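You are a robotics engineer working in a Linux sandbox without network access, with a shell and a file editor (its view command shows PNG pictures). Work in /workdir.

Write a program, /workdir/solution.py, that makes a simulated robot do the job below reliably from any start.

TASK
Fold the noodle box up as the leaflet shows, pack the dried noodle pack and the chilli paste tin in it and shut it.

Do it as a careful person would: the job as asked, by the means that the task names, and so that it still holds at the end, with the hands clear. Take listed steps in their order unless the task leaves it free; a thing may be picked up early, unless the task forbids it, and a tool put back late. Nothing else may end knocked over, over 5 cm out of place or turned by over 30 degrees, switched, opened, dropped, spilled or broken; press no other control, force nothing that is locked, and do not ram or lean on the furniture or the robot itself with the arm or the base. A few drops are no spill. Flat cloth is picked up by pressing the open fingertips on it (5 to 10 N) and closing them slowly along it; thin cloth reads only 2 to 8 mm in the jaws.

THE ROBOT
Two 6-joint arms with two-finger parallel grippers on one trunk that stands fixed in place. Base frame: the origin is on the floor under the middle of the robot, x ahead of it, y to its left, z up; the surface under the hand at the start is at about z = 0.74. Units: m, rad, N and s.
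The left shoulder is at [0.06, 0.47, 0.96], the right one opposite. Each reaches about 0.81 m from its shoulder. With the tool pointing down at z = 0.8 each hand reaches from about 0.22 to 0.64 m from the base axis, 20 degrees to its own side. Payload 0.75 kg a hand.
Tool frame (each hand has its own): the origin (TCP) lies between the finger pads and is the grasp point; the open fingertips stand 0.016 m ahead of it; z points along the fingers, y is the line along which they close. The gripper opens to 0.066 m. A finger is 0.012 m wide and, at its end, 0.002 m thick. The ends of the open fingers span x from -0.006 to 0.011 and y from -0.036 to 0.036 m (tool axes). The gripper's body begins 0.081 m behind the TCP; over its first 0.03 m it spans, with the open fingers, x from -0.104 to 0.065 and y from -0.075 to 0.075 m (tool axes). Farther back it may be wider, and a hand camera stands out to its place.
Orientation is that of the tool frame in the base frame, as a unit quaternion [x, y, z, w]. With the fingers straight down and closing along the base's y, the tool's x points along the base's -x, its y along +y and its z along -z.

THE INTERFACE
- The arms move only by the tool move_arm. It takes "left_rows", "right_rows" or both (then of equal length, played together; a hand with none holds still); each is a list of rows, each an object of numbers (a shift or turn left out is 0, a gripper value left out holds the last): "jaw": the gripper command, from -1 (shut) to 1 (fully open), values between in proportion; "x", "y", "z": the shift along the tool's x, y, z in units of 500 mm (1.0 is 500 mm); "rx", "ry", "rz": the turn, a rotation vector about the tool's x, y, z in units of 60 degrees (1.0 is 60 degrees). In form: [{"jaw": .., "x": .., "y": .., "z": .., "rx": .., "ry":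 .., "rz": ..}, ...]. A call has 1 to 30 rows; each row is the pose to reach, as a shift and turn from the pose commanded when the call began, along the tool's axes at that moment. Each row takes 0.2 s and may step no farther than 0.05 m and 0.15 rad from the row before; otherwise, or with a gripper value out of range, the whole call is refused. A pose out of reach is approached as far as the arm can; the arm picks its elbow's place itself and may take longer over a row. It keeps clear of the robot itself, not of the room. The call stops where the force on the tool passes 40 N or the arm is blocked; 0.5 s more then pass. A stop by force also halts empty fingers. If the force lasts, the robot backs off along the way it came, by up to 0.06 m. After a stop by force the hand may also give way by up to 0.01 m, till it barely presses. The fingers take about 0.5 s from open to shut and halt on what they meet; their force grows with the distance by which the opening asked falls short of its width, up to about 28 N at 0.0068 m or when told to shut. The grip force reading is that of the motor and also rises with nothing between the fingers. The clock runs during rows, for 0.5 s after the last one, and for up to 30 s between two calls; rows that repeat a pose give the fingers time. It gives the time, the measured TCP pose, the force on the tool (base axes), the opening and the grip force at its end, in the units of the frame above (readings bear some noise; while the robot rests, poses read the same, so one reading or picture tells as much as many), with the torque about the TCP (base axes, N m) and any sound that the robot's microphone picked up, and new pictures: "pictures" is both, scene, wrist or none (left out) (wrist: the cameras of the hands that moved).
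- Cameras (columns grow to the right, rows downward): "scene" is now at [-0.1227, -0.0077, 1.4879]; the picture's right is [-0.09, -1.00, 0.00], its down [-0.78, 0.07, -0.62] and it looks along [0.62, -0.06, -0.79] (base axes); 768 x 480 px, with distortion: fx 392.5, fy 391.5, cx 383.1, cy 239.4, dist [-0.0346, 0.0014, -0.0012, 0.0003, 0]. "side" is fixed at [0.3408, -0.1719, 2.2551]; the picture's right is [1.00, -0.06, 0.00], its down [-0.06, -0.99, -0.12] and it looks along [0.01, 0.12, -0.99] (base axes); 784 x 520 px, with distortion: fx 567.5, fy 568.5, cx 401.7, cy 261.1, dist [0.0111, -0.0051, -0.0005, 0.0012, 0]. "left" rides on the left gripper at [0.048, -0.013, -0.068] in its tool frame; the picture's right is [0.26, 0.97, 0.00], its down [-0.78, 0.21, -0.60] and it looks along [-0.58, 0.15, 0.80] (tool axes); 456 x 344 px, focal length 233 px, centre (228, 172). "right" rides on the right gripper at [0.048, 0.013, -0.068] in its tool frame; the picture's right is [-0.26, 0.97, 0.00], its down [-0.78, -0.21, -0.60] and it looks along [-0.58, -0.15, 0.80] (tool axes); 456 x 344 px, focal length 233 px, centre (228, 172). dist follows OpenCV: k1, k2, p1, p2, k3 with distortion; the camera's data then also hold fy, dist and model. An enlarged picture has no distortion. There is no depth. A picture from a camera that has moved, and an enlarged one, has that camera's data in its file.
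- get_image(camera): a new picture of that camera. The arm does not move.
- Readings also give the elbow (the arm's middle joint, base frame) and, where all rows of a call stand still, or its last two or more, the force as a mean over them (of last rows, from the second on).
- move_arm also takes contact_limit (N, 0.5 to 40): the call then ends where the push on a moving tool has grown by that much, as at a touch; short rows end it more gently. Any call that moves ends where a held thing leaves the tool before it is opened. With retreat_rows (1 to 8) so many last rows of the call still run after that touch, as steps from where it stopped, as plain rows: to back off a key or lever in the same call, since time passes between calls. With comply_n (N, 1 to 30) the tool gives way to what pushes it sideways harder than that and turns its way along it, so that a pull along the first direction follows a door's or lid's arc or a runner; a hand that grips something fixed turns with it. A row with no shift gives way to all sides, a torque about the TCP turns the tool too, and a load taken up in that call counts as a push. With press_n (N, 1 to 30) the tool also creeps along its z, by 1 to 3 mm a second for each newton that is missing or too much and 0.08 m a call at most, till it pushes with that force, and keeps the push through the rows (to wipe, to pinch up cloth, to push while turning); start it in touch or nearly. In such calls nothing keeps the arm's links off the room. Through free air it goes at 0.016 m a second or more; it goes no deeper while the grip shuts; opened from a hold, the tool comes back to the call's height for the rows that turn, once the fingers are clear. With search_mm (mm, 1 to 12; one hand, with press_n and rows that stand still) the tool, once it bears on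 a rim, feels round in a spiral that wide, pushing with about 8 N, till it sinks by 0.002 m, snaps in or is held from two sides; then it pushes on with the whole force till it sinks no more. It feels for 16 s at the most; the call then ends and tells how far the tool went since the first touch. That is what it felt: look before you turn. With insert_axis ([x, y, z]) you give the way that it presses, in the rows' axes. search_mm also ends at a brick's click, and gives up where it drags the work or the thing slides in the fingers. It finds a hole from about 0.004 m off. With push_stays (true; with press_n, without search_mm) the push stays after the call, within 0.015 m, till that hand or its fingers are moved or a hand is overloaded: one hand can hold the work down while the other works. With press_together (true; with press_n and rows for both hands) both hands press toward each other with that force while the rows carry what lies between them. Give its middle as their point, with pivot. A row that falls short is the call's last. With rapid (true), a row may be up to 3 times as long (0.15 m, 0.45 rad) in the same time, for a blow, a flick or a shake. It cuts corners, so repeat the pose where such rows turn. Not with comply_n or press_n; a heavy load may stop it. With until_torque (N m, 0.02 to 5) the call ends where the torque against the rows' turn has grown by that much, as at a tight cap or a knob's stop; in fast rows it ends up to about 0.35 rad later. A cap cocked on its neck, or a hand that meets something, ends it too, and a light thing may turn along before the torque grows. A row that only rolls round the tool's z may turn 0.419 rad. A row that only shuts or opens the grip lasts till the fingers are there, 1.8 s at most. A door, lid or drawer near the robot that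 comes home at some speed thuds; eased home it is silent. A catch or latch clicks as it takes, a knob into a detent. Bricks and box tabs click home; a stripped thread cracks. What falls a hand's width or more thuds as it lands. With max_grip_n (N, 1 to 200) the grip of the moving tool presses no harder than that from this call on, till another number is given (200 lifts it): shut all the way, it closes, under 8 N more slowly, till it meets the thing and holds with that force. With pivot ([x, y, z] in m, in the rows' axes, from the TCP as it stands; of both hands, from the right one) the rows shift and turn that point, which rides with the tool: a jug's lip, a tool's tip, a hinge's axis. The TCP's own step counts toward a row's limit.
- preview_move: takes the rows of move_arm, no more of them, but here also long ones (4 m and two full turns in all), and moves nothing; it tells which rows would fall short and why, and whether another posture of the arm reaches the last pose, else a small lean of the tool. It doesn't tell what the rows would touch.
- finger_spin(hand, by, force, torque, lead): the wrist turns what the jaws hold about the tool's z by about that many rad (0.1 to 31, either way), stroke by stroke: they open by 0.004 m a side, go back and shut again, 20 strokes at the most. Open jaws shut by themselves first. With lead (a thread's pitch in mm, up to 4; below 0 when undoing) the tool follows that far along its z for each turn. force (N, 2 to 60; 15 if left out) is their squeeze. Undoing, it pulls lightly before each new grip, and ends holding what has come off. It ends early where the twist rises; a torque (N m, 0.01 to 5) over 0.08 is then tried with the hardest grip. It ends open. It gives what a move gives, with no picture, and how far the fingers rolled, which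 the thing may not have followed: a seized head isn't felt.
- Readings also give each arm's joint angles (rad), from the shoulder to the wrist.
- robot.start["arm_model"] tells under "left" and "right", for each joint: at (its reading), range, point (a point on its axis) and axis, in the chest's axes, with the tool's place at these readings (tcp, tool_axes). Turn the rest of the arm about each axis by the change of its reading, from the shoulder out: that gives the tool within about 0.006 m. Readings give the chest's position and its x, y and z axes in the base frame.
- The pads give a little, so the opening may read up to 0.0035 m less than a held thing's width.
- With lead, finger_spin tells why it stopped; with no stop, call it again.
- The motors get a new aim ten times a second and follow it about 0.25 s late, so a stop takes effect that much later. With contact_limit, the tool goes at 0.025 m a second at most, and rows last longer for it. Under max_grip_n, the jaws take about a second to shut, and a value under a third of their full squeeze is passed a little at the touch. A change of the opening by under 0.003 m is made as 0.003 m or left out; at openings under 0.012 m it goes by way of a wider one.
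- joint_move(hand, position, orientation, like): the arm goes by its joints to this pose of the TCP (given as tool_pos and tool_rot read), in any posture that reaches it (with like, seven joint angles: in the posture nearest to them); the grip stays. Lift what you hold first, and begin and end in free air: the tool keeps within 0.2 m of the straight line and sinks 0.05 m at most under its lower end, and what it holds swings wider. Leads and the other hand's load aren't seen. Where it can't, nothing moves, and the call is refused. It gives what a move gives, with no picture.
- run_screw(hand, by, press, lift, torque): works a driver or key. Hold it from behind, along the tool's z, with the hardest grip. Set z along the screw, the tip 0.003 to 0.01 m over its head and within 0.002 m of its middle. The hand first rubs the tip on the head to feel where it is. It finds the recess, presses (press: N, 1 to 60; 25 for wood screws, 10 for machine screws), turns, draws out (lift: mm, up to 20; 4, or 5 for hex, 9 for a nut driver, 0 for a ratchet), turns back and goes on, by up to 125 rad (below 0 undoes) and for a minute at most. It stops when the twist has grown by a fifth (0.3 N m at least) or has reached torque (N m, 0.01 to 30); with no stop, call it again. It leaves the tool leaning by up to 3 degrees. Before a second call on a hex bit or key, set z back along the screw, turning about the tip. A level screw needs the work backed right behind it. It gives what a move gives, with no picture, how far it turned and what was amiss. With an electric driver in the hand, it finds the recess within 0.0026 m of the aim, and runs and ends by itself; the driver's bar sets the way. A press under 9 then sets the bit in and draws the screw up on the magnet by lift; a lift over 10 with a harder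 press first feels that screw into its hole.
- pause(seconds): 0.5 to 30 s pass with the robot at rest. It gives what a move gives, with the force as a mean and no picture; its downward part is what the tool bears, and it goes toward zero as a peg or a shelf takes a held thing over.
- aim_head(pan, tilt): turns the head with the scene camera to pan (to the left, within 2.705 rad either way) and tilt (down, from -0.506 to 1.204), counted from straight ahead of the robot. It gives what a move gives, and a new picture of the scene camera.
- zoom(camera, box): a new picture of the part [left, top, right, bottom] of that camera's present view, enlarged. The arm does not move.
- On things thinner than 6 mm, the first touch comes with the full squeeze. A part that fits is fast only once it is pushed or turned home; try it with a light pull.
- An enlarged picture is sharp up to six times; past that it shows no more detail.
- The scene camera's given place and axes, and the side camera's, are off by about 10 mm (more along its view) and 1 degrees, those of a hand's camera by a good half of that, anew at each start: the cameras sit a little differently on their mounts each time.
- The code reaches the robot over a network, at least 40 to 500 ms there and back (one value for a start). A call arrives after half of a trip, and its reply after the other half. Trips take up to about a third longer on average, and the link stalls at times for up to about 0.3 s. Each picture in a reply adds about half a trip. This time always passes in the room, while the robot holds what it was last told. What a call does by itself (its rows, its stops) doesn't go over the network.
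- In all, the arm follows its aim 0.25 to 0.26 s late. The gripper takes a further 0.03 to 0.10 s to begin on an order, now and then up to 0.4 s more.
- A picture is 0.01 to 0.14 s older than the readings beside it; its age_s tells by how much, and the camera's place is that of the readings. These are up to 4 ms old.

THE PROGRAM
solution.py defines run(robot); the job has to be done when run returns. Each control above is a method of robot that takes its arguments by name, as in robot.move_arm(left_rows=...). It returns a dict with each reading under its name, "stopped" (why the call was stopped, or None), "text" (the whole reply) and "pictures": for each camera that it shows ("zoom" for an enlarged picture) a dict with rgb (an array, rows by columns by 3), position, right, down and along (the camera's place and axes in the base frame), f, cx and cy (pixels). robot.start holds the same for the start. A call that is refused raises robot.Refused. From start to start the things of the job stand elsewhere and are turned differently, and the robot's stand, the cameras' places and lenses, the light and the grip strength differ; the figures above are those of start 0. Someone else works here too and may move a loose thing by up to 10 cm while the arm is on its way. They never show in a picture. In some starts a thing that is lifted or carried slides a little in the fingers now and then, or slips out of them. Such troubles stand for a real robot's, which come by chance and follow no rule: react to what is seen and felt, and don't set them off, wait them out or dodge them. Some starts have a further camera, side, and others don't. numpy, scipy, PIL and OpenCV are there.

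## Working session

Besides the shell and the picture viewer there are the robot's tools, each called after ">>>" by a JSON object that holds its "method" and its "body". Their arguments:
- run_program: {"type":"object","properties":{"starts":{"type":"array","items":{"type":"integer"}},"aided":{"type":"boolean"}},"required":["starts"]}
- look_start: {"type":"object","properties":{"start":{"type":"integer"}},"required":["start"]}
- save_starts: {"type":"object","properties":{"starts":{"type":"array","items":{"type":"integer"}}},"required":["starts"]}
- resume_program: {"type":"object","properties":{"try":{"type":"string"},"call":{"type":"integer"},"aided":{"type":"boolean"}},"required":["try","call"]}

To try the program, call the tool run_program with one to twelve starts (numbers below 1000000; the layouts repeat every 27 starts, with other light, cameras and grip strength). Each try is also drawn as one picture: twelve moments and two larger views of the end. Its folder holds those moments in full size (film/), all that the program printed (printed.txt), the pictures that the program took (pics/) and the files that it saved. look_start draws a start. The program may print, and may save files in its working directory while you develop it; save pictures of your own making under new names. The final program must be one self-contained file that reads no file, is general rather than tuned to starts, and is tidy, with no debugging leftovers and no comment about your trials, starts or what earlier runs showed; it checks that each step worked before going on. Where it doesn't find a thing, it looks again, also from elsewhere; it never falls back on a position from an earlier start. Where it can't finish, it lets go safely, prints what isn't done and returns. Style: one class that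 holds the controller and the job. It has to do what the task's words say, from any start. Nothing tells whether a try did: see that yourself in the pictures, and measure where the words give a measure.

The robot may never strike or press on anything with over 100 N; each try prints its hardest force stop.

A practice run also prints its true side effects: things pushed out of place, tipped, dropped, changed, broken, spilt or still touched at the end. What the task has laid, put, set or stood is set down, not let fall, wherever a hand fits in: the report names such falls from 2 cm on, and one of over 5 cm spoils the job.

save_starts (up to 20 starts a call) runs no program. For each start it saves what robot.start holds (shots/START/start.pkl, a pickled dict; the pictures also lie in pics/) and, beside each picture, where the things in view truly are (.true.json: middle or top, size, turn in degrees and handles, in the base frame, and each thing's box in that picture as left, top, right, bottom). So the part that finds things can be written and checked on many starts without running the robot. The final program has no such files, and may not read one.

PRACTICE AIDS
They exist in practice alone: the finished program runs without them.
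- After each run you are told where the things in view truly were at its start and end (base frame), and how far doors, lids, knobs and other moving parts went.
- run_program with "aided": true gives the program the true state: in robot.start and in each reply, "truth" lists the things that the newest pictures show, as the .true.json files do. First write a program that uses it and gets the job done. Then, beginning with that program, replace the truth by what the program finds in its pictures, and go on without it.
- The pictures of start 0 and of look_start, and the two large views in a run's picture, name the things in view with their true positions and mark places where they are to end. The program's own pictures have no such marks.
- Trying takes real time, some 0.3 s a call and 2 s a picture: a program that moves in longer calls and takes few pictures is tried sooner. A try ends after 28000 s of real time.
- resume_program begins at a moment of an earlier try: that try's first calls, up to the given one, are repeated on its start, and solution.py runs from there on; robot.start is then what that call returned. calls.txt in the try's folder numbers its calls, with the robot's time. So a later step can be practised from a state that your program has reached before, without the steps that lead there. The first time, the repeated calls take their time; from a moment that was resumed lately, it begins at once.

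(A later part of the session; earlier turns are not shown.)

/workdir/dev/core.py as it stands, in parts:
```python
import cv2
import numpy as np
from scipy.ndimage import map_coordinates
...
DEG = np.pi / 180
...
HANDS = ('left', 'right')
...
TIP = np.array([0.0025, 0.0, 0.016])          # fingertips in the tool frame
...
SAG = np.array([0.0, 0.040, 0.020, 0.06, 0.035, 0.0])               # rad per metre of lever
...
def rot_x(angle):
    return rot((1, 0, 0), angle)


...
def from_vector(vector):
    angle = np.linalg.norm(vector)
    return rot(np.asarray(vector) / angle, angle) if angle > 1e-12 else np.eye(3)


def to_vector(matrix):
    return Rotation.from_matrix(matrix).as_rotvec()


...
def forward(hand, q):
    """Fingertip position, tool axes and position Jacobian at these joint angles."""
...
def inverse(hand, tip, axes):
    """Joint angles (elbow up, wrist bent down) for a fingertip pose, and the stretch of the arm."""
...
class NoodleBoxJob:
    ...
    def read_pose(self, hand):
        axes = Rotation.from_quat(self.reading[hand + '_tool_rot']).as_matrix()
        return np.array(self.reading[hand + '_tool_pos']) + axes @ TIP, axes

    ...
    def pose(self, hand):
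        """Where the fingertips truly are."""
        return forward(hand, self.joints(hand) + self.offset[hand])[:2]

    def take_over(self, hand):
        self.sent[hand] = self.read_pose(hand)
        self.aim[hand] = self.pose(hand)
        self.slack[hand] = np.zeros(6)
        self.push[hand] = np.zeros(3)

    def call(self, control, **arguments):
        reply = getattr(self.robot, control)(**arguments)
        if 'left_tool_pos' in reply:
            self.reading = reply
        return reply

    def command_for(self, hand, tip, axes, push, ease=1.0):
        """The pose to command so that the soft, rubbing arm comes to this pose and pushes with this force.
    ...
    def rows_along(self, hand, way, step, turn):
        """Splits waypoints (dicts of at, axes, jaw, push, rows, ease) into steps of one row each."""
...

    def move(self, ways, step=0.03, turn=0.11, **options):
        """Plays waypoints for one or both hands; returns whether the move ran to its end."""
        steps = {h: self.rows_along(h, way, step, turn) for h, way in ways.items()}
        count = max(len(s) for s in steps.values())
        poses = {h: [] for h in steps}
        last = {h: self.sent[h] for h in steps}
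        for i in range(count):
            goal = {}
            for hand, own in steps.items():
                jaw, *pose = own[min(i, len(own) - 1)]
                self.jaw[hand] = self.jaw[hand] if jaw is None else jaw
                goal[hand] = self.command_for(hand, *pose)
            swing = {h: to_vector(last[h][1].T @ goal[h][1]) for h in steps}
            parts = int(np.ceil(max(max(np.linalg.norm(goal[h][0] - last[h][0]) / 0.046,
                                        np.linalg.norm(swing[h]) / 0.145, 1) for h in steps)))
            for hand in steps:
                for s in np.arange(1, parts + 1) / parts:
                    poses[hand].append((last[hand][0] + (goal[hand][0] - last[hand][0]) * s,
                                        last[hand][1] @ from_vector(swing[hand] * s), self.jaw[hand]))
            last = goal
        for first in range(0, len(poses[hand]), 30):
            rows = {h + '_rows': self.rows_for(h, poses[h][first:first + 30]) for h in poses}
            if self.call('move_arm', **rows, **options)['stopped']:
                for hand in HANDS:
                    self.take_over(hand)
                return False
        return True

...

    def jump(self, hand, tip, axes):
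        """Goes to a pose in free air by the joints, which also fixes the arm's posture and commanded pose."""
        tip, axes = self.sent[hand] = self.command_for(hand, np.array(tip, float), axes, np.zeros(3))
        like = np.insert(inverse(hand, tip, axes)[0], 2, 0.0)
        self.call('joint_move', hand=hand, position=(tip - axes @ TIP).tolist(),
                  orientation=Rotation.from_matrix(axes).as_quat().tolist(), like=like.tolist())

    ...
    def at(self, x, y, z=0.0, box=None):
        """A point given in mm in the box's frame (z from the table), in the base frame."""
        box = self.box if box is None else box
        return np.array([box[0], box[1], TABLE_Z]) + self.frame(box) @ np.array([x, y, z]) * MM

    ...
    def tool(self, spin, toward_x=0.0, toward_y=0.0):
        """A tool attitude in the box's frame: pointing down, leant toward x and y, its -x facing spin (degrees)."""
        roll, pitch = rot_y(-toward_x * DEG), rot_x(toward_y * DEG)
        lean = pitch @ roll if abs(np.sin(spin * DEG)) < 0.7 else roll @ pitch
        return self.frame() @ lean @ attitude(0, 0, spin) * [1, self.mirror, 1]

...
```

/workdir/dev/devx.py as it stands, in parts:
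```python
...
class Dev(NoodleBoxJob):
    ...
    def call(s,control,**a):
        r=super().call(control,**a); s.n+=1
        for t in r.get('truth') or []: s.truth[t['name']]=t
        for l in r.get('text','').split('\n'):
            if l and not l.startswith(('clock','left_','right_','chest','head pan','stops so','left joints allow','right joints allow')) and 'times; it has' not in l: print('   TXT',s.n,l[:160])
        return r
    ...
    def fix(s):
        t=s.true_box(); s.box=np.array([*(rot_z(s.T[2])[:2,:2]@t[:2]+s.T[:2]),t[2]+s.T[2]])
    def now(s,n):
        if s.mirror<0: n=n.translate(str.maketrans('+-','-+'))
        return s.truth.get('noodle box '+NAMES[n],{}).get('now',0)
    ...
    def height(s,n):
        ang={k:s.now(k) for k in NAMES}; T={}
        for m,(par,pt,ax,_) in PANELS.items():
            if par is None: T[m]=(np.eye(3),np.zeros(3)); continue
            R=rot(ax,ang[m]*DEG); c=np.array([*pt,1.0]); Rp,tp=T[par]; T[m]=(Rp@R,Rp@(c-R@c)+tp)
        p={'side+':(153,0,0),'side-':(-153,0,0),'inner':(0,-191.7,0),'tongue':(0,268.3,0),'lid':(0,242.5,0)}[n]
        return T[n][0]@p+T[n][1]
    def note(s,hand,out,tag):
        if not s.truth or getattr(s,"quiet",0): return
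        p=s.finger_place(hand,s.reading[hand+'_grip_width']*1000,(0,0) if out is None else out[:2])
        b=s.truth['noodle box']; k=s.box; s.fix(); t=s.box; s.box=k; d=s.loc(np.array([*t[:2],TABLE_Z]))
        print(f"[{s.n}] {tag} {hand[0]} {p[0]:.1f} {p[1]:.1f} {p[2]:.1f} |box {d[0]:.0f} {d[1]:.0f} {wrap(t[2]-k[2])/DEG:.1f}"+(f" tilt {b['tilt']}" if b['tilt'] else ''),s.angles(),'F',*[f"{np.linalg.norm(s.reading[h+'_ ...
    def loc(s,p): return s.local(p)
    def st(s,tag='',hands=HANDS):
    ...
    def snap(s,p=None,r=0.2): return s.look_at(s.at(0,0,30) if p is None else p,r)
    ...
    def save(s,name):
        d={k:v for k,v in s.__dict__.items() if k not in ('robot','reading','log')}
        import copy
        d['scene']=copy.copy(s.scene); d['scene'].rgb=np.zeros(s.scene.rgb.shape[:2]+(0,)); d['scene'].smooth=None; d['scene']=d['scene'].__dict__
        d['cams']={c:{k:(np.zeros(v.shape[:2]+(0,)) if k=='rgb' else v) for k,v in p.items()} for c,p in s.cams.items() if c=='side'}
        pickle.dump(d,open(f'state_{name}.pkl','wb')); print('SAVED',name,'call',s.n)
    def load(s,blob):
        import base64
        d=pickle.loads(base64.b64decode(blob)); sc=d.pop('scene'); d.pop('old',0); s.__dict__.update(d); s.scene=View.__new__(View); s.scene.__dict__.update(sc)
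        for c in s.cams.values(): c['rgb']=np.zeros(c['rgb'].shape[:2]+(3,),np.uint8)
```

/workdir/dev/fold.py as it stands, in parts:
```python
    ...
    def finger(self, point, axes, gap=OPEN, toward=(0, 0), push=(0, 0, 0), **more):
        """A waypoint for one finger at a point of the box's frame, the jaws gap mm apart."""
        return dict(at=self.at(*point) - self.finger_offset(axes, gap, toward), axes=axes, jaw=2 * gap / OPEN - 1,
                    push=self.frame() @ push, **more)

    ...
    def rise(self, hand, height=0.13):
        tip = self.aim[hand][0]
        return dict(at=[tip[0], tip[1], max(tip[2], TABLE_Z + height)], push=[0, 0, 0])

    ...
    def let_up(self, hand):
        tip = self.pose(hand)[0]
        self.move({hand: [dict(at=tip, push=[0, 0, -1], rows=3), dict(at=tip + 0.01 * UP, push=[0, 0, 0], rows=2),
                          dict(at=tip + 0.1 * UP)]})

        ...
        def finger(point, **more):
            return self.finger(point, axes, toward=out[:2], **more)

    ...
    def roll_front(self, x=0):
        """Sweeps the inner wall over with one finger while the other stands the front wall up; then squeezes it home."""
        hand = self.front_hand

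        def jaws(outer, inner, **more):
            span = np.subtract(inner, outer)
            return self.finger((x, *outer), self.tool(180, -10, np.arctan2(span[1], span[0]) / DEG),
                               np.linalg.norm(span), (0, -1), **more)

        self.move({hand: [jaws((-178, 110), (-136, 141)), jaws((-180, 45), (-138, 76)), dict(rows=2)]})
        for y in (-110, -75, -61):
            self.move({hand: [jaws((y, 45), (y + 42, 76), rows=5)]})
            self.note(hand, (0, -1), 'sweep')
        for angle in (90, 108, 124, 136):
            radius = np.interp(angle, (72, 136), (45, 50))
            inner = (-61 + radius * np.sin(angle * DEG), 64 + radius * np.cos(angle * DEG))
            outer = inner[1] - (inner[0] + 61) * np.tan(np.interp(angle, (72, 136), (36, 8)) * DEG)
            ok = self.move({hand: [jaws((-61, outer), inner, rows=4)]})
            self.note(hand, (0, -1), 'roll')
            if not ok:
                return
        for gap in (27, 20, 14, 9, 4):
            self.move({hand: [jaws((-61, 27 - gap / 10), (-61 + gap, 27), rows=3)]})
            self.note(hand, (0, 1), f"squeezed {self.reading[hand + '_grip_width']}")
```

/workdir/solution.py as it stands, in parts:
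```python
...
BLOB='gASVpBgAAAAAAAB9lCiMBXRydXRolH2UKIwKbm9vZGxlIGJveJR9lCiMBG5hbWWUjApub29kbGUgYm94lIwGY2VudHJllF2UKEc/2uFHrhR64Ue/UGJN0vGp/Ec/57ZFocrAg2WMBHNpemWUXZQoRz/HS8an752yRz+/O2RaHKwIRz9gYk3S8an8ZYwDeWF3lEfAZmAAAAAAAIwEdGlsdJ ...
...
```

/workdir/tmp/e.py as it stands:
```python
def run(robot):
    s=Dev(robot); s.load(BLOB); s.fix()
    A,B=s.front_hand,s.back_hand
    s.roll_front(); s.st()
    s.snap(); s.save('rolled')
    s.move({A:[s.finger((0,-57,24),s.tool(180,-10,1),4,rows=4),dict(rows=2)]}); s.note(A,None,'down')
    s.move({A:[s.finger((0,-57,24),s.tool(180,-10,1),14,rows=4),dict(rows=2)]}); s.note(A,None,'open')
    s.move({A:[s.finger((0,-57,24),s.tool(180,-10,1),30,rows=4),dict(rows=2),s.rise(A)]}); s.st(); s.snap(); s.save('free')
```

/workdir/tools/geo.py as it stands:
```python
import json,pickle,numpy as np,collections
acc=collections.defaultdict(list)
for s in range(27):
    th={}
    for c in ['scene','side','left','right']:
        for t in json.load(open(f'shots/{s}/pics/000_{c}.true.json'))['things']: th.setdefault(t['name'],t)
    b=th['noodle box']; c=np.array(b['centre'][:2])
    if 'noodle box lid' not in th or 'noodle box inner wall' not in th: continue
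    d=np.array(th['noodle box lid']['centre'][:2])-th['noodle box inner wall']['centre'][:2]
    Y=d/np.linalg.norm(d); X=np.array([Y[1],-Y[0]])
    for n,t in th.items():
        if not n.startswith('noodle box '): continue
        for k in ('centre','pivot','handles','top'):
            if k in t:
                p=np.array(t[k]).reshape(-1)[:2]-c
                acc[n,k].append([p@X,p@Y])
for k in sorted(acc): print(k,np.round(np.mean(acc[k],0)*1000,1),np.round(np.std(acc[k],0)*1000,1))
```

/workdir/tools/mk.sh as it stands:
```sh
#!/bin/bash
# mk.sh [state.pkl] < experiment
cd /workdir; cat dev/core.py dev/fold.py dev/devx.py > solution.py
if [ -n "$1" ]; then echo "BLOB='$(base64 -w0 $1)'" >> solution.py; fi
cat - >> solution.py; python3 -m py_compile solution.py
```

>>> {"method": "resume_program", "body": {"try": "042_start6", "call": 121, "aided": true}}

```text
start 6: the program ran to its end; ended at 422 s after 18 calls; force stops 0; side effects: noodle box is still touched; picture: runs/043_start6/film.png
truly, at the start (base frame, m): noodle box middle [0.42, -0.045, 0.741], turned 170.0 degrees; dried noodle pack middle [0.367, 0.402, 0.749], turned 80.0 degrees; noodle box inside top [0.419, -0.047, 0.742], turned 170.0 degrees; chilli paste tin middle [0.459, -0.44, 0.748], turned -48.0 degrees; noodle box right front ear middle [0.314, 0.061, 0.741], turned to -0.0 degrees (shut 90.0, open 0.0); noodle box lid middle [0.389, -0.226, 0.741], turned to 0.0 degrees (shut 90.0, open 0.0); noodle box front wall middle [0.435, 0.046, 0.741], turned to -0.0 degrees (shut 90.0, open 0.0); noodle box wall top middle [0.441, 0.081, 0.741], turned to -0.0 degrees (shut 90.0, open 0.0); noodle box inner wall middle [0.447, 0.115, 0.741], turned to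 -0.0 degrees (shut 90.0, open 0.0); noodle box right side middle [0.299, -0.024, 0.741], turned to 0.0 degrees (shut 90.0, open 0.0); noodle box lid tongue middle [0.377, -0.296, 0.741], turned to 0.0 degrees (shut 90.0, open 0.0); noodle box back wall middle [0.404, -0.137, 0.741], turned to -0.0 degrees (shut 90.0, open 0.0); noodle box right back ear middle [0.28, -0.097, 0.741], turned to 0.0 degrees (shut 90.0, open 0.0); noodle box left back ear middle [0.535, -0.14, 0.741], turned to 0.0 degrees (shut 90.0, open 0.0); noodle box left front ear middle [0.554, 0.02, 0.741], turned to -0.0 degrees (shut 90.0, open 0.0); noodle box left side middle [0.54, -0.065, 0.741], turned to 0.0 degrees (shut 90.0, open 0.0)
truly, at the end (base frame, m): noodle box middle [0.421, 0.005, 0.741], turned 180.0 degrees; dried noodle pack middle [0.367, 0.402, 0.749], turned 80.0 degrees; noodle box inside top [0.421, 0.003, 0.742], turned 180.0 degrees; chilli paste tin middle [0.459, -0.44, 0.748], turned -48.0 degrees; noodle box back wall middle [0.421, -0.088, 0.741], turned to -0.2 degrees (shut 90.0, open 0.0); noodle box left back ear middle [0.498, -0.054, 0.78], turned to 87.7 degrees (shut 90.0, open 0.0); noodle box right back ear middle [0.345, -0.055, 0.78], turned to 84.1 degrees (shut 90.0, open 0.0); noodle box inner wall middle [0.421, 0.075, 0.81], turned to 44.7 degrees (shut 90.0, open 0.0); noodle box left side middle [0.514, 0.005, 0.772], turned to 87.1 degrees (shut 90.0, open 0.0); noodle box right side middle [0.329, 0.006, 0.772], turned to 88.3 degrees (shut 90.0, open 0.0); noodle box wall top middle [0.421, 0.104, 0.793], turned to 58.6 degrees (shut 90.0, open 0.0); noodle box lid middle [0.421, -0.179, 0.741], turned to 0.2 degrees (shut 90.0, open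 0.0); noodle box front wall middle [0.421, 0.086, 0.765], turned to 51.4 degrees (shut 90.0, open 0.0); noodle box left front ear middle [0.486, 0.066, 0.773], turned to 86.2 degrees (shut 90.0, open 0.0); noodle box right front ear middle [0.357, 0.065, 0.772], turned to 87.6 degrees (shut 90.0, open 0.0); noodle box lid tongue middle [0.421, -0.249, 0.741], turned to 1.1 degrees (shut 90.0, open 0.0)
truly, parts that move: noodle box right front ear turns from 90 (shut) to 0 (open) degrees: -0 at the start, -0 to 91.5 on the way, 87.6 at the end; noodle box lid turns from 90 (shut) to 0 (open) degrees: 0 at the start, -0.1 to 0.2 on the way, 0.2 at the end; noodle box front wall turns from 90 (shut) to 0 (open) degrees: -0 at the start, -0.1 to 90.4 on the way, 51.4 at the end; noodle box wall top turns from 90 (shut) to 0 (open) degrees: -0 at the start, -0 to 102.9 on the way, 58.6 at the end; noodle box inner wall turns from 90 (shut) to 0 (open) degrees: -0 at the start, -0.1 to 81.1 on the way, 44.7 at the end; noodle box right side turns from 90 (shut) to 0 (open) degrees: 0 at the start, 0 to 90.1 on the way, 88.3 at the end; noodle box lid tongue turns from 90 (shut) to 0 (open) degrees: 0 at the start, 0 to 1.2 on the way, 1.1 at the end; noodle box back wall turns from 90 (shut) to 0 (open) degrees: -0 at the start, -0.2 to 4 on the way, -0.2 at the end
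[123] sweep l -1.1 -108.7 47.0 |box 0 0 0.0 S-=86 S+=88 F-=87 F+=88 B-=88 B+=84 FW=66 WT=64 IW=9 F 8 19
[124] sweep l -2.8 -75.4 47.0 |box 0 0 0.0 F-=94 F+=91 FW=90 WT=58 F 9 20
[125] sweep l -4.6 -62.9 48.2 |box 0 0 0.0 WT=62 F 8 20
[126] roll l -4.7 -62.3 43.4 |box 0 0 0.0 S-=88 WT=75 IW=14 F 9 20
[127] roll l -4.8 -61.8 37.0 |box 0 0 0.0 S-=89 WT=90 IW=17 F 10 20
[128] roll l -4.9 -58.5 31.6 |box -1 1 -0.6 S-=90 S+=90 F-=92 WT=102 IW=34 F 7 21
[129] roll l -4.1 -59.1 29.4 |box -1 1 -0.6 IW=38 F 10 20
[130] squeezed 0.0275 l -2.3 -32.2 31.4 |box -2 2 -0.9 F-=90 IW=50 F 6 21
   TXT 131 stopped in row 3 (left hand): the held thing left the tool; the commanded pose is now the measured one
[131] squeezed 0.019 l -2.6 -39.0 30.8 |box -2 2 -0.9 F+=90 WT=100 IW=62 F 3 4
[132] squeezed 0.0163 l -3.0 -43.1 37.2 |box -2 1 -1.3 tilt 3 FW=86 WT=96 IW=71 BW=2.8 F 14 2
[133] squeezed 0.0157 l -2.9 -43.5 37.7 |box -2 1 -1.3 tilt 3 IW=73 F 14 2
[134] squeezed 0.0149 l -1.8 -44.7 38.6 |box -2 0 -0.8 tilt 3 WT=93 IW=76 F 14 1
[134]  |l -7.1 -52.2 38.7 e -1.7 6.9 10.9 F -8 11 -4 |r -0.5 42.5 7.0 e 0.9 -1.5 0.8 F 0 -0 1 |box -2 0 -0.8 tilt 3 
SAVED rolled call 135
[136] down l -3.7 -51.6 39.4 |box -3 1 -1.6 tilt 4 WT=90 IW=81 BW=4.0 F 12 2
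[137] open l -3.8 -51.5 39.6 |box -3 4 -1.6 WT=91 IW=78 BW=0.2 F 1 1
[138]  |l -5.8 -55.5 139.8 e -0.4 1.5 9.8 F -1 1 -4 |r -1.5 43.8 7.1 e -0.1 -0.3 0.9 F 0 0 0 |box -1 -6 -1.3 S-=87 S+=88 F-=86 F+=88 FW=51 WT=59 IW=45
SAVED free call 139
```

```bash
cd /workdir; python3 - <<'E'
s=open('dev/core.py').read()
s=s.replace("import cv2\n","import re\n\nimport cv2\n",1)
i=s.index("    def take_over"); j=s.index("    def call(")
s=s[:i]+'''    def take_over(self, hand):
        """Starts from where the hand is; at rest the robot holds it there against its weight."""
        self.aim[hand], self.slack[hand], self.push[hand] = self.pose(hand), np.zeros(6), np.zeros(3)
        self.sent[hand] = self.command_for(hand, *self.aim[hand], np.zeros(3))

'''+s[j:]
i=s.index("    def move(self"); j=s.index("    def jump(")
s=s[:i]+'''    def move(self, ways, step=0.03, turn=0.11, carrying=False, **options):
        """Plays waypoints for one or both hands; returns whether the move ran to its end.

        Card that shifts between the fingers may end a call as a lost load would; the move then goes on."""
        steps = {h: self.rows_along(h, way, step, turn) for h, way in ways.items()}
        goals = []
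        for i in range(max(len(own) for own in steps.values())):
            goals.append({})
            for hand, own in steps.items():
                jaw, *pose = own[min(i, len(own) - 1)]
                self.jaw[hand] = self.jaw[hand] if jaw is None else jaw
                goals[-1][hand] = (*self.command_for(hand, *pose), self.jaw[hand])
        for _ in range(5):
            why, goals = self.play(goals, options)
            if not why:
                return True
            if carrying or 'left the tool' not in why:
                break
            idle = {h: (*self.sent[h], self.jaw[h]) for h in HANDS if h not in goals[0]}
            goals = [{**idle, **goal} for goal in [goals[0]] + goals]
            for hand in HANDS:
                tip, axes = self.read_pose(hand)
                q = inverse(hand, tip, axes)[0]
                self.sent[hand] = forward(hand, q + SAG * forward(hand, q)[2][2])[:2]
        for hand in HANDS:
            self.take_over(hand)
        return False

    def play(self, goals, options):
        """Sends commanded poses as rows that keep to the step limits; returns why it stopped, and the poses left."""
        poses, last = [], self.sent
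        for goal in goals:
            swing = {h: to_vector(last[h][1].T @ goal[h][1]) for h in goal}
            parts = int(np.ceil(max(max(np.linalg.norm(goal[h][0] - last[h][0]) / 0.046,
                                        np.linalg.norm(swing[h]) / 0.145, 1) for h in goal)))
            poses += [{h: (last[h][0] + (goal[h][0] - last[h][0]) * s, last[h][1] @ from_vector(swing[h] * s), goal[h][2])
                       for h in goal} for s in np.arange(1, parts + 1) / parts]
            last = goal
        for first in range(0, len(poses), 30):
            rows = {h + '_rows': self.rows_for(h, [pose[h] for pose in poses[first:first + 30]]) for h in poses[0]}
            reply = self.call('move_arm', **rows, **options)
            if reply['stopped']:
                row = re.search(r'stopped in row (\\d+)', reply['text'])
                return reply['text'], poses[min(first + (int(row[1]) - 1 if row else 29), len(poses) - 1):]
        return None, []

    def rows_for(self, hand, poses):
        start, start_axes = self.sent[hand]
        rows = []
        for tip, axes, jaw in poses:
            shift = start_axes.T @ ((tip - axes @ TIP) - (start - start_axes @ TIP)) / 0.5
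            turn = to_vector(start_axes.T @ axes) / (60 * DEG)
            rows.append(dict(zip(('x', 'y', 'z', 'rx', 'ry', 'rz', 'jaw'), map(float, (*shift, *turn, jaw)))))
        self.sent[hand] = poses[-1][:2]
        return rows

'''+s[j:]
open('dev/core.py','w').write(s)
s=open('dev/fold.py').read()
i=s.index("        self.move({hand: [jaws((-178, 110)")
new='''        def rolled(top, inner, lean, force, **more):
            angles = np.array([top, top + inner]) * DEG
            point = np.array([np.sin(angles) @ [8, 50] - 59.2, 63 + np.cos(angles) @ [8, 50]])
            return jaws((-61, point[1] - (point[0] + 61) * np.tan(lean * DEG)), point, push=(0, 0, -force), **more)

        self.move({hand: [jaws((-186, 110), (-136, 141)), jaws((-188, 45), (-138, 76)), dict(rows=2)]})
        for y in (-110, -75, -61):
            self.move({hand: [jaws((y, 45), (y + 50, 76), rows=5)]})
            self.note(hand, (0, -1), 'sweep')
        for way in ((78, 14, 24, 1), (92, 18, 18, 1.5), (101, 30, 12, 2), (102, 45, 5, 2), (101, 57, 0, 1.5),
                    (92, 73, 5, 0), (82, 88, 9, 0), (78, 97, 7, 0), (78, 104, 3, 0)):
            self.move({hand: [rolled(*way, rows=4)]})
            self.note(hand, (0, 1), f"roll {self.reading[hand + '_grip_width']}")
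'''
open('dev/fold.py','w').write(s[:i]+new)
E
sed -i 's/(0,-57,24)/(0,-57,12)/g' tmp/e.py
tools/mk.sh runs/042_start6/state_raised.pkl < tmp/e.py;python3 tools/dry.py runs/042_start6/state_raised.pkl 2>&1 | tail
```

```text
!! 127 ['roll_front', 'move'] arms: 19 rail/d405
!! 128 ['roll_front', 'move'] arms: 10 rail/d405
!! 129 ['roll_front', 'move'] arms: 7 rail/d405
!! 130 ['roll_front', 'move'] arms: 3 rail/d405
!! 131 ['roll_front', 'move'] arms: 6 rail/d405
!! 132 ['roll_front', 'move'] arms: 11 rail/d405
!! 133 ['roll_front', 'move'] arms: 13 rail/d405
!! 134 ['roll_front', 'move'] arms: 12 rail/d405
!! 135 ['move'] arms: 10 rail/d405
```

>>> {"method": "resume_program", "body": {"try": "042_start6", "call": 121, "aided": true}}

```text
start 6: the program ran to its end; ended at 426 s after 21 calls; force stops 0; side effects: noodle box is still touched; picture: runs/044_start6/film.png
truly, at the start (base frame, m): noodle box middle [0.42, -0.045, 0.741], turned 170.0 degrees; dried noodle pack middle [0.367, 0.402, 0.749], turned 80.0 degrees; noodle box inside top [0.419, -0.047, 0.742], turned 170.0 degrees; chilli paste tin middle [0.459, -0.44, 0.748], turned -48.0 degrees; noodle box right front ear middle [0.314, 0.061, 0.741], turned to -0.0 degrees (shut 90.0, open 0.0); noodle box lid middle [0.389, -0.226, 0.741], turned to 0.0 degrees (shut 90.0, open 0.0); noodle box front wall middle [0.435, 0.046, 0.741], turned to -0.0 degrees (shut 90.0, open 0.0); noodle box wall top middle [0.441, 0.081, 0.741], turned to -0.0 degrees (shut 90.0, open 0.0); noodle box inner wall middle [0.447, 0.115, 0.741], turned to -0.0 degrees (shut 90.0, open 0.0); noodle box right side middle [0.299, -0.024, 0.741], turned to 0.0 degrees (shut 90.0, open 0.0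); noodle box lid tongue middle [0.377, -0.296, 0.741], turned to 0.0 degrees (shut 90.0, open 0.0); noodle box back wall middle [0.404, -0.137, 0.741], turned to -0.0 degrees (shut 90.0, open 0.0); noodle box right back ear middle [0.28, -0.097, 0.741], turned to 0.0 degrees (shut 90.0, open 0.0); noodle box left back ear middle [0.535, -0.14, 0.741], turned to 0.0 degrees (shut 90.0, open 0.0); noodle box left front ear middle [0.554, 0.02, 0.741], turned to -0.0 degrees (shut 90.0, open 0.0); noodle box left side middle [0.54, -0.065, 0.741], turned to 0.0 degrees (shut 90.0, open 0.0)
truly, at the end (base frame, m): noodle box middle [0.422, -0.002, 0.741], turned -180.0 degrees; dried noodle pack middle [0.367, 0.402, 0.749], turned 80.0 degrees; noodle box inside top [0.422, -0.005, 0.742], turned -180.0 degrees; chilli paste tin middle [0.459, -0.44, 0.748], turned -48.0 degrees; noodle box back wall middle [0.423, -0.096, 0.741], turned to 0.2 degrees (shut 90.0, open 0.0); noodle box inner wall middle [0.422, 0.065, 0.803], turned to 59.9 degrees (shut 90.0, open 0.0); noodle box right back ear middle [0.347, -0.063, 0.779], turned to 84.2 degrees (shut 90.0, open 0.0); noodle box left back ear middle [0.5, -0.061, 0.78], turned to 87.8 degrees (shut 90.0, open 0.0); noodle box wall top middle [0.421, 0.096, 0.793], turned to 56.9 degrees (shut 90.0, open 0.0); noodle box right side middle [0.33, -0.003, 0.772], turned to 88.3 degrees (shut 90.0, open 0.0); noodle box left side middle [0.515, -0.001, 0.772], turned to 87.1 degrees (shut 90.0, open 0.0); noodle box front wall middle [0.421, 0.078, 0.765], turned to 51.4 degrees (shut 90.0, open 0.0); noodle box left front ear middle [0.487, 0.059, 0.773], turned to 86.2 degrees (shut 90.0, open 0.0); noodle box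 right front ear middle [0.357, 0.057, 0.772], turned to 87.6 degrees (shut 90.0, open 0.0); noodle box lid middle [0.424, -0.186, 0.741], turned to -0.2 degrees (shut 90.0, open 0.0); noodle box lid tongue middle [0.424, -0.257, 0.741], turned to 1.1 degrees (shut 90.0, open 0.0)
truly, parts that move: noodle box right front ear turns from 90 (shut) to 0 (open) degrees: -0 at the start, -0 to 91 on the way, 87.6 at the end; noodle box lid turns from 90 (shut) to 0 (open) degrees: 0 at the start, -0.2 to 0 on the way, -0.2 at the end; noodle box front wall turns from 90 (shut) to 0 (open) degrees: -0 at the start, -0 to 90.4 on the way, 51.4 at the end; noodle box wall top turns from 90 (shut) to 0 (open) degrees: -0 at the start, -0 to 102.9 on the way, 56.9 at the end; noodle box inner wall turns from 90 (shut) to 0 (open) degrees: -0 at the start, -0 to 104.1 on the way, 59.9 at the end; noodle box right side turns from 90 (shut) to 0 (open) degrees: 0 at the start, 0 to 90 on the way, 88.3 at the end; noodle box lid tongue turns from 90 (shut) to 0 (open) degrees: 0 at the start, 0 to 1.1 on the way, 1.1 at the end; noodle box back wall turns from 90 (shut) to 0 (open) degrees: -0 at the start, -0 to 0.3 on the way, 0.2 at the end
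[123] sweep l -1.0 -109.9 46.7 |box 0 0 0.0 S-=86 S+=88 F-=87 F+=88 B-=88 B+=84 FW=72 WT=65 IW=9 F 8 19
[124] sweep l -3.3 -75.7 46.1 |box 0 0 0.0 F-=94 F+=91 FW=90 WT=63 F 10 20
[125] sweep l -4.2 -62.7 47.8 |box 0 0 0.0 WT=65 IW=10 F 9 20
[126] roll 0.0648 l -4.3 -4.3 64.9 |box 0 0 0.0 S-=88 WT=78 IW=14 F 9 21
[127] roll 0.0598 l -3.7 -5.8 47.6 |box 0 0 0.0 S-=90 S+=89 WT=93 IW=18 F 10 20
[128] roll 0.0467 l -1.8 -14.5 30.1 |box 0 0 0.0 F-=91 WT=103 IW=30 F 9 21
[129] roll 0.037 l -1.0 -22.8 21.0 |box -1 1 -0.3 IW=45 F 10 21
[130] roll 0.0275 l -1.1 -31.9 16.5 |box -1 1 -0.3 IW=57 F 11 21
   TXT 131 stopped in row 4 (left hand): the held thing left the tool; the commanded pose is now the measured one
[132] roll 0.0211 l -1.1 -38.6 16.6 |box -1 1 -0.6 F-=90 F+=90 FW=87 WT=97 IW=69 F 10 19
   TXT 133 stopped in row 4 (left hand): the held thing left the tool; the commanded pose is now the measured one
[134] roll 0.0186 l -1.3 -41.5 16.7 |box -1 1 -0.6 WT=92 IW=77 F 12 23
[135] roll 0.0162 l -1.4 -43.8 16.5 |box -1 1 -0.6 WT=88 IW=84 F 9 24
   TXT 136 stopped in row 3 (left hand): the held thing left the tool; the commanded pose is now the measured one
[137] roll 0.0078 l 0.7 -52.5 14.0 |box -2 1 -0.8 WT=80 IW=104 F 9 23
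[137]  |l -4.7 -56.4 14.7 e 0.7 0.7 -0.7 F 5 -7 1 |r -1.4 43.5 6.0 e -1.8 1.6 -0.1 F -1 -3 22 |box -2 1 -0.8 
SAVED rolled call 138
[139] down l 0.8 -56.0 13.2 |box -2 1 -0.8  F 13 22
[140] open l 0.9 -55.6 13.3 |box -2 1 -0.8 IW=99 F 2 21
[141]  |l -3.7 -58.3 124.8 e 1.7 -1.3 -5.2 F -0 1 -4 |r -1.2 43.7 6.0 e -1.7 1.8 -0.1 F -1 -3 21 |box -2 1 -0.8 S-=87 F-=86 F+=88 FW=51 WT=57 IW=60
SAVED free call 142
```

```bash
cd /workdir; python3 - <<'E'
s=open('dev/devx.py').read()
s=s.replace("    def loc(s,p)","""    def tab(s):
        a=np.cumsum([s.now(k) for k in ('front','top','inner')])*DEG; L=[62.1,7.9,62.8]
        return f"tab {-61.2-np.cos(a)@L:.1f} {1+np.sin(a)@L:.1f} ({s.now('front')} {s.now('top')} {s.now('inner')}) g {s.reading[s.front_hand+'_grip_width']*1000:.1f} {s.reading[s.front_hand+'_grasp_force']}"
    def loc(s,p)""")
s=s.replace("if l and not l.startswith((","if l and 'left the tool' not in l and not l.startswith((")
open('dev/devx.py','w').write(s)
s=open('dev/fold.py').read()
i=s.index("        for way in ((78, 14, 24, 1)")
new='''        self.move({hand: [rolled(*way, rows=4) for way in ((78, 14, 24, 1), (92, 18, 18, 1.5), (101, 30, 12, 2),
                                                          (102, 45, 5, 2), (101, 57, 0, 1.5))]})
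        self.note(hand, (0, 1), self.tab())
        for way in ((92, 73, 5, 0), (82, 88, 9, 0)):
            self.move({hand: [rolled(*way, rows=4)]})
            self.note(hand, (0, 1), self.tab())
'''
open('dev/fold.py','w').write(s[:i]+new)
E
cat > tmp/e.py <<'E'
def run(robot):
    s=Dev(robot); s.load(BLOB); s.fix()
    A,B=s.front_hand,s.back_hand
    s.roll_front(); s.save('rolled')
    for g,z,l in ((13,15,9),(13,13,5),(10,12,3),(10,10,1),(9,10,1),(8,9,1),(7,8,1),(10,8,1),(11,7,1),(12,6,1),(15,6,1),(20,6,1)):
        s.move({A:[s.finger((0,-57.5,z),s.tool(180,-10,l),g,push=(0,0,-1),rows=4),dict(rows=2)]}); s.note(A,None,f'{g} '+s.tab())
    s.move({A:[s.finger((0,-57,12),s.tool(180,-10,1),30,rows=4),dict(rows=2),s.rise(A)]}); s.st(s.tab()); s.snap(); s.save('free')
E
tools/mk.sh runs/042_start6/state_raised.pkl < tmp/e.py
```

```text
(no output)
```

>>> {"method": "resume_program", "body": {"try": "042_start6", "call": 121, "aided": true}}

```text
start 6: the program ran to its end; ended at 437 s after 23 calls; force stops 0; side effects: noodle box is still touched; picture: runs/045_start6/film.png
truly, at the start (base frame, m): noodle box middle [0.42, -0.045, 0.741], turned 170.0 degrees; dried noodle pack middle [0.367, 0.402, 0.749], turned 80.0 degrees; noodle box inside top [0.419, -0.047, 0.742], turned 170.0 degrees; chilli paste tin middle [0.459, -0.44, 0.748], turned -48.0 degrees; noodle box right front ear middle [0.314, 0.061, 0.741], turned to -0.0 degrees (shut 90.0, open 0.0); noodle box lid middle [0.389, -0.226, 0.741], turned to 0.0 degrees (shut 90.0, open 0.0); noodle box front wall middle [0.435, 0.046, 0.741], turned to -0.0 degrees (shut 90.0, open 0.0); noodle box wall top middle [0.441, 0.081, 0.741], turned to -0.0 degrees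 (shut 90.0, open 0.0); noodle box inner wall middle [0.447, 0.115, 0.741], turned to -0.0 degrees (shut 90.0, open 0.0); noodle box right side middle [0.299, -0.024, 0.741], turned to 0.0 degrees (shut 90.0, open 0.0); noodle box lid tongue middle [0.377, -0.296, 0.741], turned to 0.0 degrees (shut 90.0, open 0.0); noodle box back wall middle [0.404, -0.137, 0.741], turned to -0.0 degrees (shut 90.0, open 0.0); noodle box right back ear middle [0.28, -0.097, 0.741], turned to 0.0 degrees (shut 90.0, open 0.0); noodle box left back ear middle [0.535, -0.14, 0.741], turned to 0.0 degrees (shut 90.0, open 0.0); noodle box left front ear middle [0.554, 0.02, 0.741], turned to -0.0 degrees (shut 90.0, open 0.0); noodle box left side middle [0.54, -0.065, 0.741], turned to 0.0 degrees (shut 90.0, open 0.0)
truly, at the end (base frame, m): noodle box middle [0.421, -0.001, 0.741], turned -179.0 degrees; dried noodle pack middle [0.367, 0.402, 0.749], turned 80.0 degrees; noodle box inside top [0.421, -0.004, 0.742], turned -179.0 degrees; chilli paste tin middle [0.459, -0.44, 0.748], turned -48.0 degrees; noodle box back wall middle [0.423, -0.094, 0.741], turned to 0.2 degrees (shut 90.0, open 0.0); noodle box right back ear middle [0.347, -0.063, 0.779], turned to 84.2 degrees (shut 90.0, open 0.0); noodle box wall top middle [0.42, 0.059, 0.803], turned to 89.4 degrees (shut 90.0, open 0.0); noodle box left back ear middle [0.497, -0.059, 0.779], turned to 87.8 degrees (shut 90.0, open 0.0); noodle box right side middle [0.33, -0.003, 0.772], turned to 89.7 degrees (shut 90.0, open 0.0); noodle box left side middle [0.512, 0.001, 0.772], turned to 89.6 degrees (shut 90.0, open 0.0); noodle box inner wall middle [0.42, 0.054, 0.773], turned to 91.4 degrees (shut 90.0, open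 0.0); noodle box front wall middle [0.42, 0.062, 0.772], turned to 86.9 degrees (shut 90.0, open 0.0); noodle box left front ear middle [0.483, 0.059, 0.772], turned to 89.4 degrees (shut 90.0, open 0.0); noodle box right front ear middle [0.356, 0.057, 0.772], turned to 89.4 degrees (shut 90.0, open 0.0); noodle box lid middle [0.425, -0.185, 0.741], turned to -0.1 degrees (shut 90.0, open 0.0); noodle box lid tongue middle [0.427, -0.256, 0.741], turned to 1.1 degrees (shut 90.0, open 0.0)
truly, parts that move: noodle box right front ear turns from 90 (shut) to 0 (open) degrees: -0 at the start, -0 to 90.8 on the way, 89.4 at the end; noodle box lid turns from 90 (shut) to 0 (open) degrees: 0 at the start, -0.1 to 0 on the way, -0.1 at the end; noodle box front wall turns from 90 (shut) to 0 (open) degrees: -0 at the start, -0 to 90.4 on the way, 86.9 at the end; noodle box wall top turns from 90 (shut) to 0 (open) degrees: -0 at the start, -0 to 102.3 on the way, 89.4 at the end; noodle box inner wall turns from 90 (shut) to 0 (open) degrees: -0 at the start, -0 to 92.1 on the way, 91.4 at the end; noodle box right side turns from 90 (shut) to 0 (open) degrees: 0 at the start, 0 to 90 on the way, 89.7 at the end; noodle box lid tongue turns from 90 (shut) to 0 (open) degrees: 0 at the start, 0 to 1.1 on the way, 1.1 at the end; noodle box back wall turns from 90 (shut) to 0 (open) degrees: -0 at the start, -0 to 0.2 on the way, 0.2 at the end
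[123] sweep l -0.8 -108.8 46.8 |box 0 0 0.0 S-=86 S+=88 F-=88 F+=88 B-=88 B+=84 FW=73 WT=64 IW=9 F 8 19
[124] sweep l -3.5 -75.8 46.1 |box 0 0 0.0 F-=94 F+=91 FW=90 F 10 20
[125] sweep l -4.1 -62.9 47.9 |box 0 0 0.0 S-=87 WT=65 IW=10 F 9 20
[126] tab -30.7 2.7 (90.4 102.3 56.4) g 28.2 0.8 l -1.2 -31.2 16.3 |box -1 1 -0.3 S-=90 S+=90 F-=90 WT=102 IW=56 F 11 21
[128] tab -39.7 2.3 (86.4 96.0 71.4) g 22.6 0.7 l 0.5 -38.2 12.5 |box -1 1 -0.6 F+=89 FW=86 WT=96 IW=71 F 13 19
[129] tab -42.0 2.3 (86.3 92.1 77.5) g 19.4 2.5 l 1.2 -40.4 12.8 |box -1 1 -0.6 WT=92 IW=78 F 13 19
SAVED rolled call 129
   TXT 131 heard: click, click
[131] 13 tab -54.6 0.8 (86.6 89.2 92.0) g 13.4 0.6 l 3.5 -57.6 10.7 |box -1 0 0.0 WT=89 IW=92 F 6 24
[132] 13 tab -54.0 0.8 (86.6 89.2 91.5) g 13.4 0.5 l 1.7 -57.7 11.4 |box -1 0 0.0  F 9 24
[133] 10 tab -54.4 0.8 (86.6 89.3 91.7) g 10.6 0.5 l 1.8 -57.1 10.4 |box -1 0 0.0  F 10 24
[134] 10 tab -54.4 0.8 (86.6 89.4 91.6) g 10.6 0.5 l 1.7 -56.9 7.6 |box -1 0 0.0  F 9 25
[135] 9 tab -54.4 0.8 (86.6 89.4 91.6) g 10.6 0.3 l 1.6 -56.8 7.6 |box -1 0 0.0  F 10 23
[136] 8 tab -54.6 0.8 (86.6 89.5 91.7) g 8.2 19.4 l 2.0 -56.4 6.9 |box -1 0 0.0  F 7 24
[137] 7 tab -54.6 0.7 (86.9 89.5 91.7) g 8.2 19.0 l 1.8 -56.3 6.9 |box -1 0 0.0  F 9 24
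[138] 10 tab -54.4 0.7 (86.9 89.5 91.5) g 10.1 0.1 l 1.7 -56.3 7.0 |box -1 0 0.0  F 2 25
[139] 11 tab -54.4 0.7 (86.9 89.5 91.5) g 11.0 0.1 l -1.0 -55.9 5.1 |box -1 0 0.0  F 5 25
[140] 12 tab -54.4 0.7 (86.9 89.5 91.5) g 11.0 0.0 l -0.6 -56.2 4.4 |box -1 0 0.0  F 6 25
[141] 15 tab -54.4 0.7 (86.9 89.5 91.5) g 15.0 0.0 l -0.6 -56.2 4.4 |box -1 0 0.0  F 2 25
[142] 20 tab -54.4 0.7 (86.9 89.5 91.5) g 20.2 0.2 l -0.7 -56.0 4.5 |box -1 0 0.0  F 1 25
[143] tab -54.2 0.8 (86.9 89.4 91.4) g 30.1 0.2 |l -4.9 -60.2 126.1 e 0.5 -2.7 -3.9 F -1 2 -5 |r -0.9 42.9 6.1 e -1.3 1.1 -0.1 F 1 2 24 |box -1 0 0.0 
SAVED free call 144
```

```bash
cd /workdir; cat >> dev/fold.py <<'E'

    def wall_grip(self, tilt=0.0, force=0.0, gap=0.0, z=8, **more):
        """A waypoint for the front hand on the rolled wall, the tray tipped by tilt about its front edge."""
        lift = rot_x(tilt * DEG) @ [0, 5, z]
        return self.finger(lift + [0, -62, 0], self.tool(180, -10, 3 + tilt), gap, push=(0, 0, -force), **more)

    def fold_tongue(self):
        """Tips the tray so that a finger gets under the tongue, pinches the tongue and folds it past square."""
        front, hand = self.front_hand, self.back_hand

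        def pinch(wall, slope, gap=0.0, back=0.0, **more):
            y, z = (np.array([61.2, 1]) + 181 * np.array([np.cos(wall * DEG), np.sin(wall * DEG)]) +
                    9 * np.array([np.cos(slope * DEG), np.sin(slope * DEG)]))
            return self.finger((0, y + back, z + 2), self.tool(180, 0, slope - 90), gap, (0, 1), **more)

        self.move({front: [self.wall_grip(gap=40, z=110), self.wall_grip(gap=40, rows=6), self.wall_grip(rows=4)],
                   hand: [pinch(30, 45, 50, 70), pinch(0, 45, 50, 40)]})
        for tilt in (5, 10):
            self.move({front: [self.wall_grip(tilt, rows=5), dict(rows=2)]})
            self.note(front, None, f'tilt {self.height("tongue")} '+self.tab())
        self.move({hand: [pinch(0, 45, 50, rows=6), dict(rows=2)]})
        self.note(hand, (0, 1), 'under')
        self.move({front: [self.wall_grip(rows=6), self.wall_grip(force=8, rows=3)]})
        self.note(hand, (0, 1), 'lowered')
        self.move({hand: [pinch(0, 45, rows=6), dict(rows=2)]})
        self.note(hand, (0, 1), 'pinched')
        for a in (70, 95, 120):
            self.move({hand: [pinch(0, b, rows=2) for b in (a - 16, a - 8, a)]})
            self.note(hand, (0, 1), 'turn')
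        self.call('pause', seconds=7)
        self.move({hand: [pinch(a, 120 - a / 4, rows=2) for a in np.linspace(5, 38, 6)]})
        self.note(hand, (0, 1), 'lifted')
        self.move({hand: [pinch(28, 102, rows=3), pinch(19, 92, rows=3), pinch(19, 92, 20, -0, rows=3), dict(rows=2)]})
        self.move({hand: [self.rise(hand, 0.16)]})
        self.note(hand, (0, 1), 'free')
E
cat > tmp/e.py <<'E'
def run(robot):
    s=Dev(robot); s.load(BLOB); s.fix()
    A,B=s.front_hand,s.back_hand
    s.let_up(B); s.fix()
    s.fold_tongue(); s.snap(s.at(0,100,30),0.25); s.save('tongue')
E
tools/mk.sh runs/045_start6/state_free.pkl < tmp/e.py;python3 tools/dry.py runs/045_start6/state_free.pkl 2>&1 | tail
```

```text
!! 145 ['let_up', 'move'] arms: 11 rail/d405
```

>>> {"method": "resume_program", "body": {"try": "045_start6", "call": 144, "aided": true}}

```text
start 6: the program ran to its end; ended at 474 s after 15 calls; force stops 0; side effects: noodle box front is still touched; noodle box inner is still touched; picture: runs/046_start6/film.png
truly, at the start (base frame, m): noodle box middle [0.42, -0.045, 0.741], turned 170.0 degrees; dried noodle pack middle [0.367, 0.402, 0.749], turned 80.0 degrees; noodle box inside top [0.419, -0.047, 0.742], turned 170.0 degrees; chilli paste tin middle [0.459, -0.44, 0.748], turned -48.0 degrees; noodle box right front ear middle [0.314, 0.061, 0.741], turned to -0.0 degrees (shut 90.0, open 0.0); noodle box lid middle [0.389, -0.226, 0.741], turned to 0.0 degrees (shut 90.0, open 0.0); noodle box front wall middle [0.435, 0.046, 0.741], turned to -0.0 degrees (shut 90.0, open 0.0); noodle box wall top middle [0.441, 0.081, 0.741], turned to -0.0 degrees (shut 90.0, open 0.0); noodle box inner wall middle [0.447,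 0.115, 0.741], turned to -0.0 degrees (shut 90.0, open 0.0); noodle box right side middle [0.299, -0.024, 0.741], turned to 0.0 degrees (shut 90.0, open 0.0); noodle box lid tongue middle [0.377, -0.296, 0.741], turned to 0.0 degrees (shut 90.0, open 0.0); noodle box back wall middle [0.404, -0.137, 0.741], turned to -0.0 degrees (shut 90.0, open 0.0); noodle box right back ear middle [0.28, -0.097, 0.741], turned to 0.0 degrees (shut 90.0, open 0.0); noodle box left back ear middle [0.535, -0.14, 0.741], turned to 0.0 degrees (shut 90.0, open 0.0); noodle box left front ear middle [0.554, 0.02, 0.741], turned to -0.0 degrees (shut 90.0, open 0.0); noodle box left side middle [0.54, -0.065, 0.741], turned to 0.0 degrees (shut 90.0, open 0.0)
truly, at the end (base frame, m): noodle box middle [0.419, -0.001, 0.743], turned -179.0 degrees; dried noodle pack middle [0.367, 0.402, 0.749], turned 80.0 degrees; noodle box inside top [0.419, -0.003, 0.744], turned -179.0 degrees; chilli paste tin middle [0.459, -0.44, 0.748], turned -48.0 degrees; noodle box front wall middle [0.418, 0.062, 0.772], turned to 88.4 degrees (shut 90.0, open 0.0); noodle box inner wall middle [0.418, 0.055, 0.772], turned to 90.9 degrees (shut 90.0, open 0.0); noodle box wall top middle [0.418, 0.06, 0.803], turned to 90.4 degrees (shut 90.0, open 0.0); noodle box left front ear middle [0.482, 0.06, 0.772], turned to 89.5 degrees (shut 90.0, open 0.0); noodle box right front ear middle [0.355, 0.059, 0.772], turned to 89.5 degrees (shut 90.0, open 0.0); noodle box left side middle [0.51, 0.002, 0.774], turned to 89.6 degrees (shut 90.0, open 0.0); noodle box right side middle [0.328, -0.001, 0.774], turned to 89.6 degrees (shut 90.0, open 0.0); noodle box lid tongue middle [0.422, -0.243, 0.791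], turned to 66.8 degrees (shut 90.0, open 0.0); noodle box left back ear middle [0.495, -0.058, 0.783], turned to 87.7 degrees (shut 90.0, open 0.0); noodle box right back ear middle [0.345, -0.061, 0.783], turned to 84.1 degrees (shut 90.0, open 0.0); noodle box lid middle [0.421, -0.183, 0.767], turned to 0.6 degrees (shut 90.0, open 0.0); noodle box back wall middle [0.42, -0.094, 0.751], turned to 8.2 degrees (shut 90.0, open 0.0)
truly, parts that move: noodle box right front ear turns from 90 (shut) to 0 (open) degrees: -0 at the start, -0 to 90.8 on the way, 89.5 at the end; noodle box lid turns from 90 (shut) to 0 (open) degrees: 0 at the start, -1.4 to 10.9 on the way, 0.6 at the end; noodle box front wall turns from 90 (shut) to 0 (open) degrees: -0 at the start, -0 to 90.4 on the way, 88.4 at the end; noodle box wall top turns from 90 (shut) to 0 (open) degrees: -0 at the start, -0 to 102.3 on the way, 90.4 at the end; noodle box inner wall turns from 90 (shut) to 0 (open) degrees: -0 at the start, -0 to 92.1 on the way, 90.9 at the end; noodle box right side turns from 90 (shut) to 0 (open) degrees: 0 at the start, 0 to 90 on the way, 89.6 at the end; noodle box lid tongue turns from 90 (shut) to 0 (open) degrees: 0 at the start, 0 to 114.5 on the way, 66.8 at the end; noodle box back wall turns from 90 (shut) to 0 (open) degrees: -0 at the start, -3.3 to 28.5 on the way, 8.2 at the end
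[147] tilt [  0.     268.3066  -0.8384] tab -54.7 0.7 (86.8 89.8 91.5) g 7.8 32.8 l -1.2 -57.5 10.0 |box -1 -1 -0.6 tilt 5 S-=90 S+=90 F-=89 F+=89 B-=88 B+=84 FW=87 WT=90 IW=92 F 10 6
[148] tilt [  0.     267.6788 -14.929 ] tab -54.7 0.7 (86.7 89.8 91.5) g 7.8 32.9 l -1.1 -58.7 10.3 |box -1 -2 -0.8 tilt 10 BW=-3.3 LID=-1.3 F 9 6
[149] under r -0.1 249.4 7.6 |box -1 -2 -0.8 tilt 10  F 8 7
[150] lowered r -0.6 249.4 7.6 |box -3 -1 -0.6 tilt 1 BW=3.2 LID=2.6 TG=2.2 F 18 5
[151] pinched r 3.8 237.9 8.0 |box 1 -0 -1.6 BW=-0.5 LID=6 TG=54 F 14 10
[152] turn r 4.1 243.1 9.0 |box 3 2 -0.9 TG=82 F 13 3
[153] turn r 0.9 243.9 9.3 |box 2 1 -0.8 LID=2.5 TG=92 F 14 10
[154] turn r 0.2 243.2 9.4 |box 2 1 -0.3 LID=4.0 TG=114 F 16 11
[156] lifted r -0.1 203.7 117.9 |box 2 -0 -0.6 tilt 2 FW=88 BW=28 LID=11 TG=70 F 15 6
[158] free r -0.6 233.0 156.7 |box 2 -0 -0.3 tilt 2 BW=8 LID=0.6 TG=67 F 16 5
SAVED tongue call 159
```

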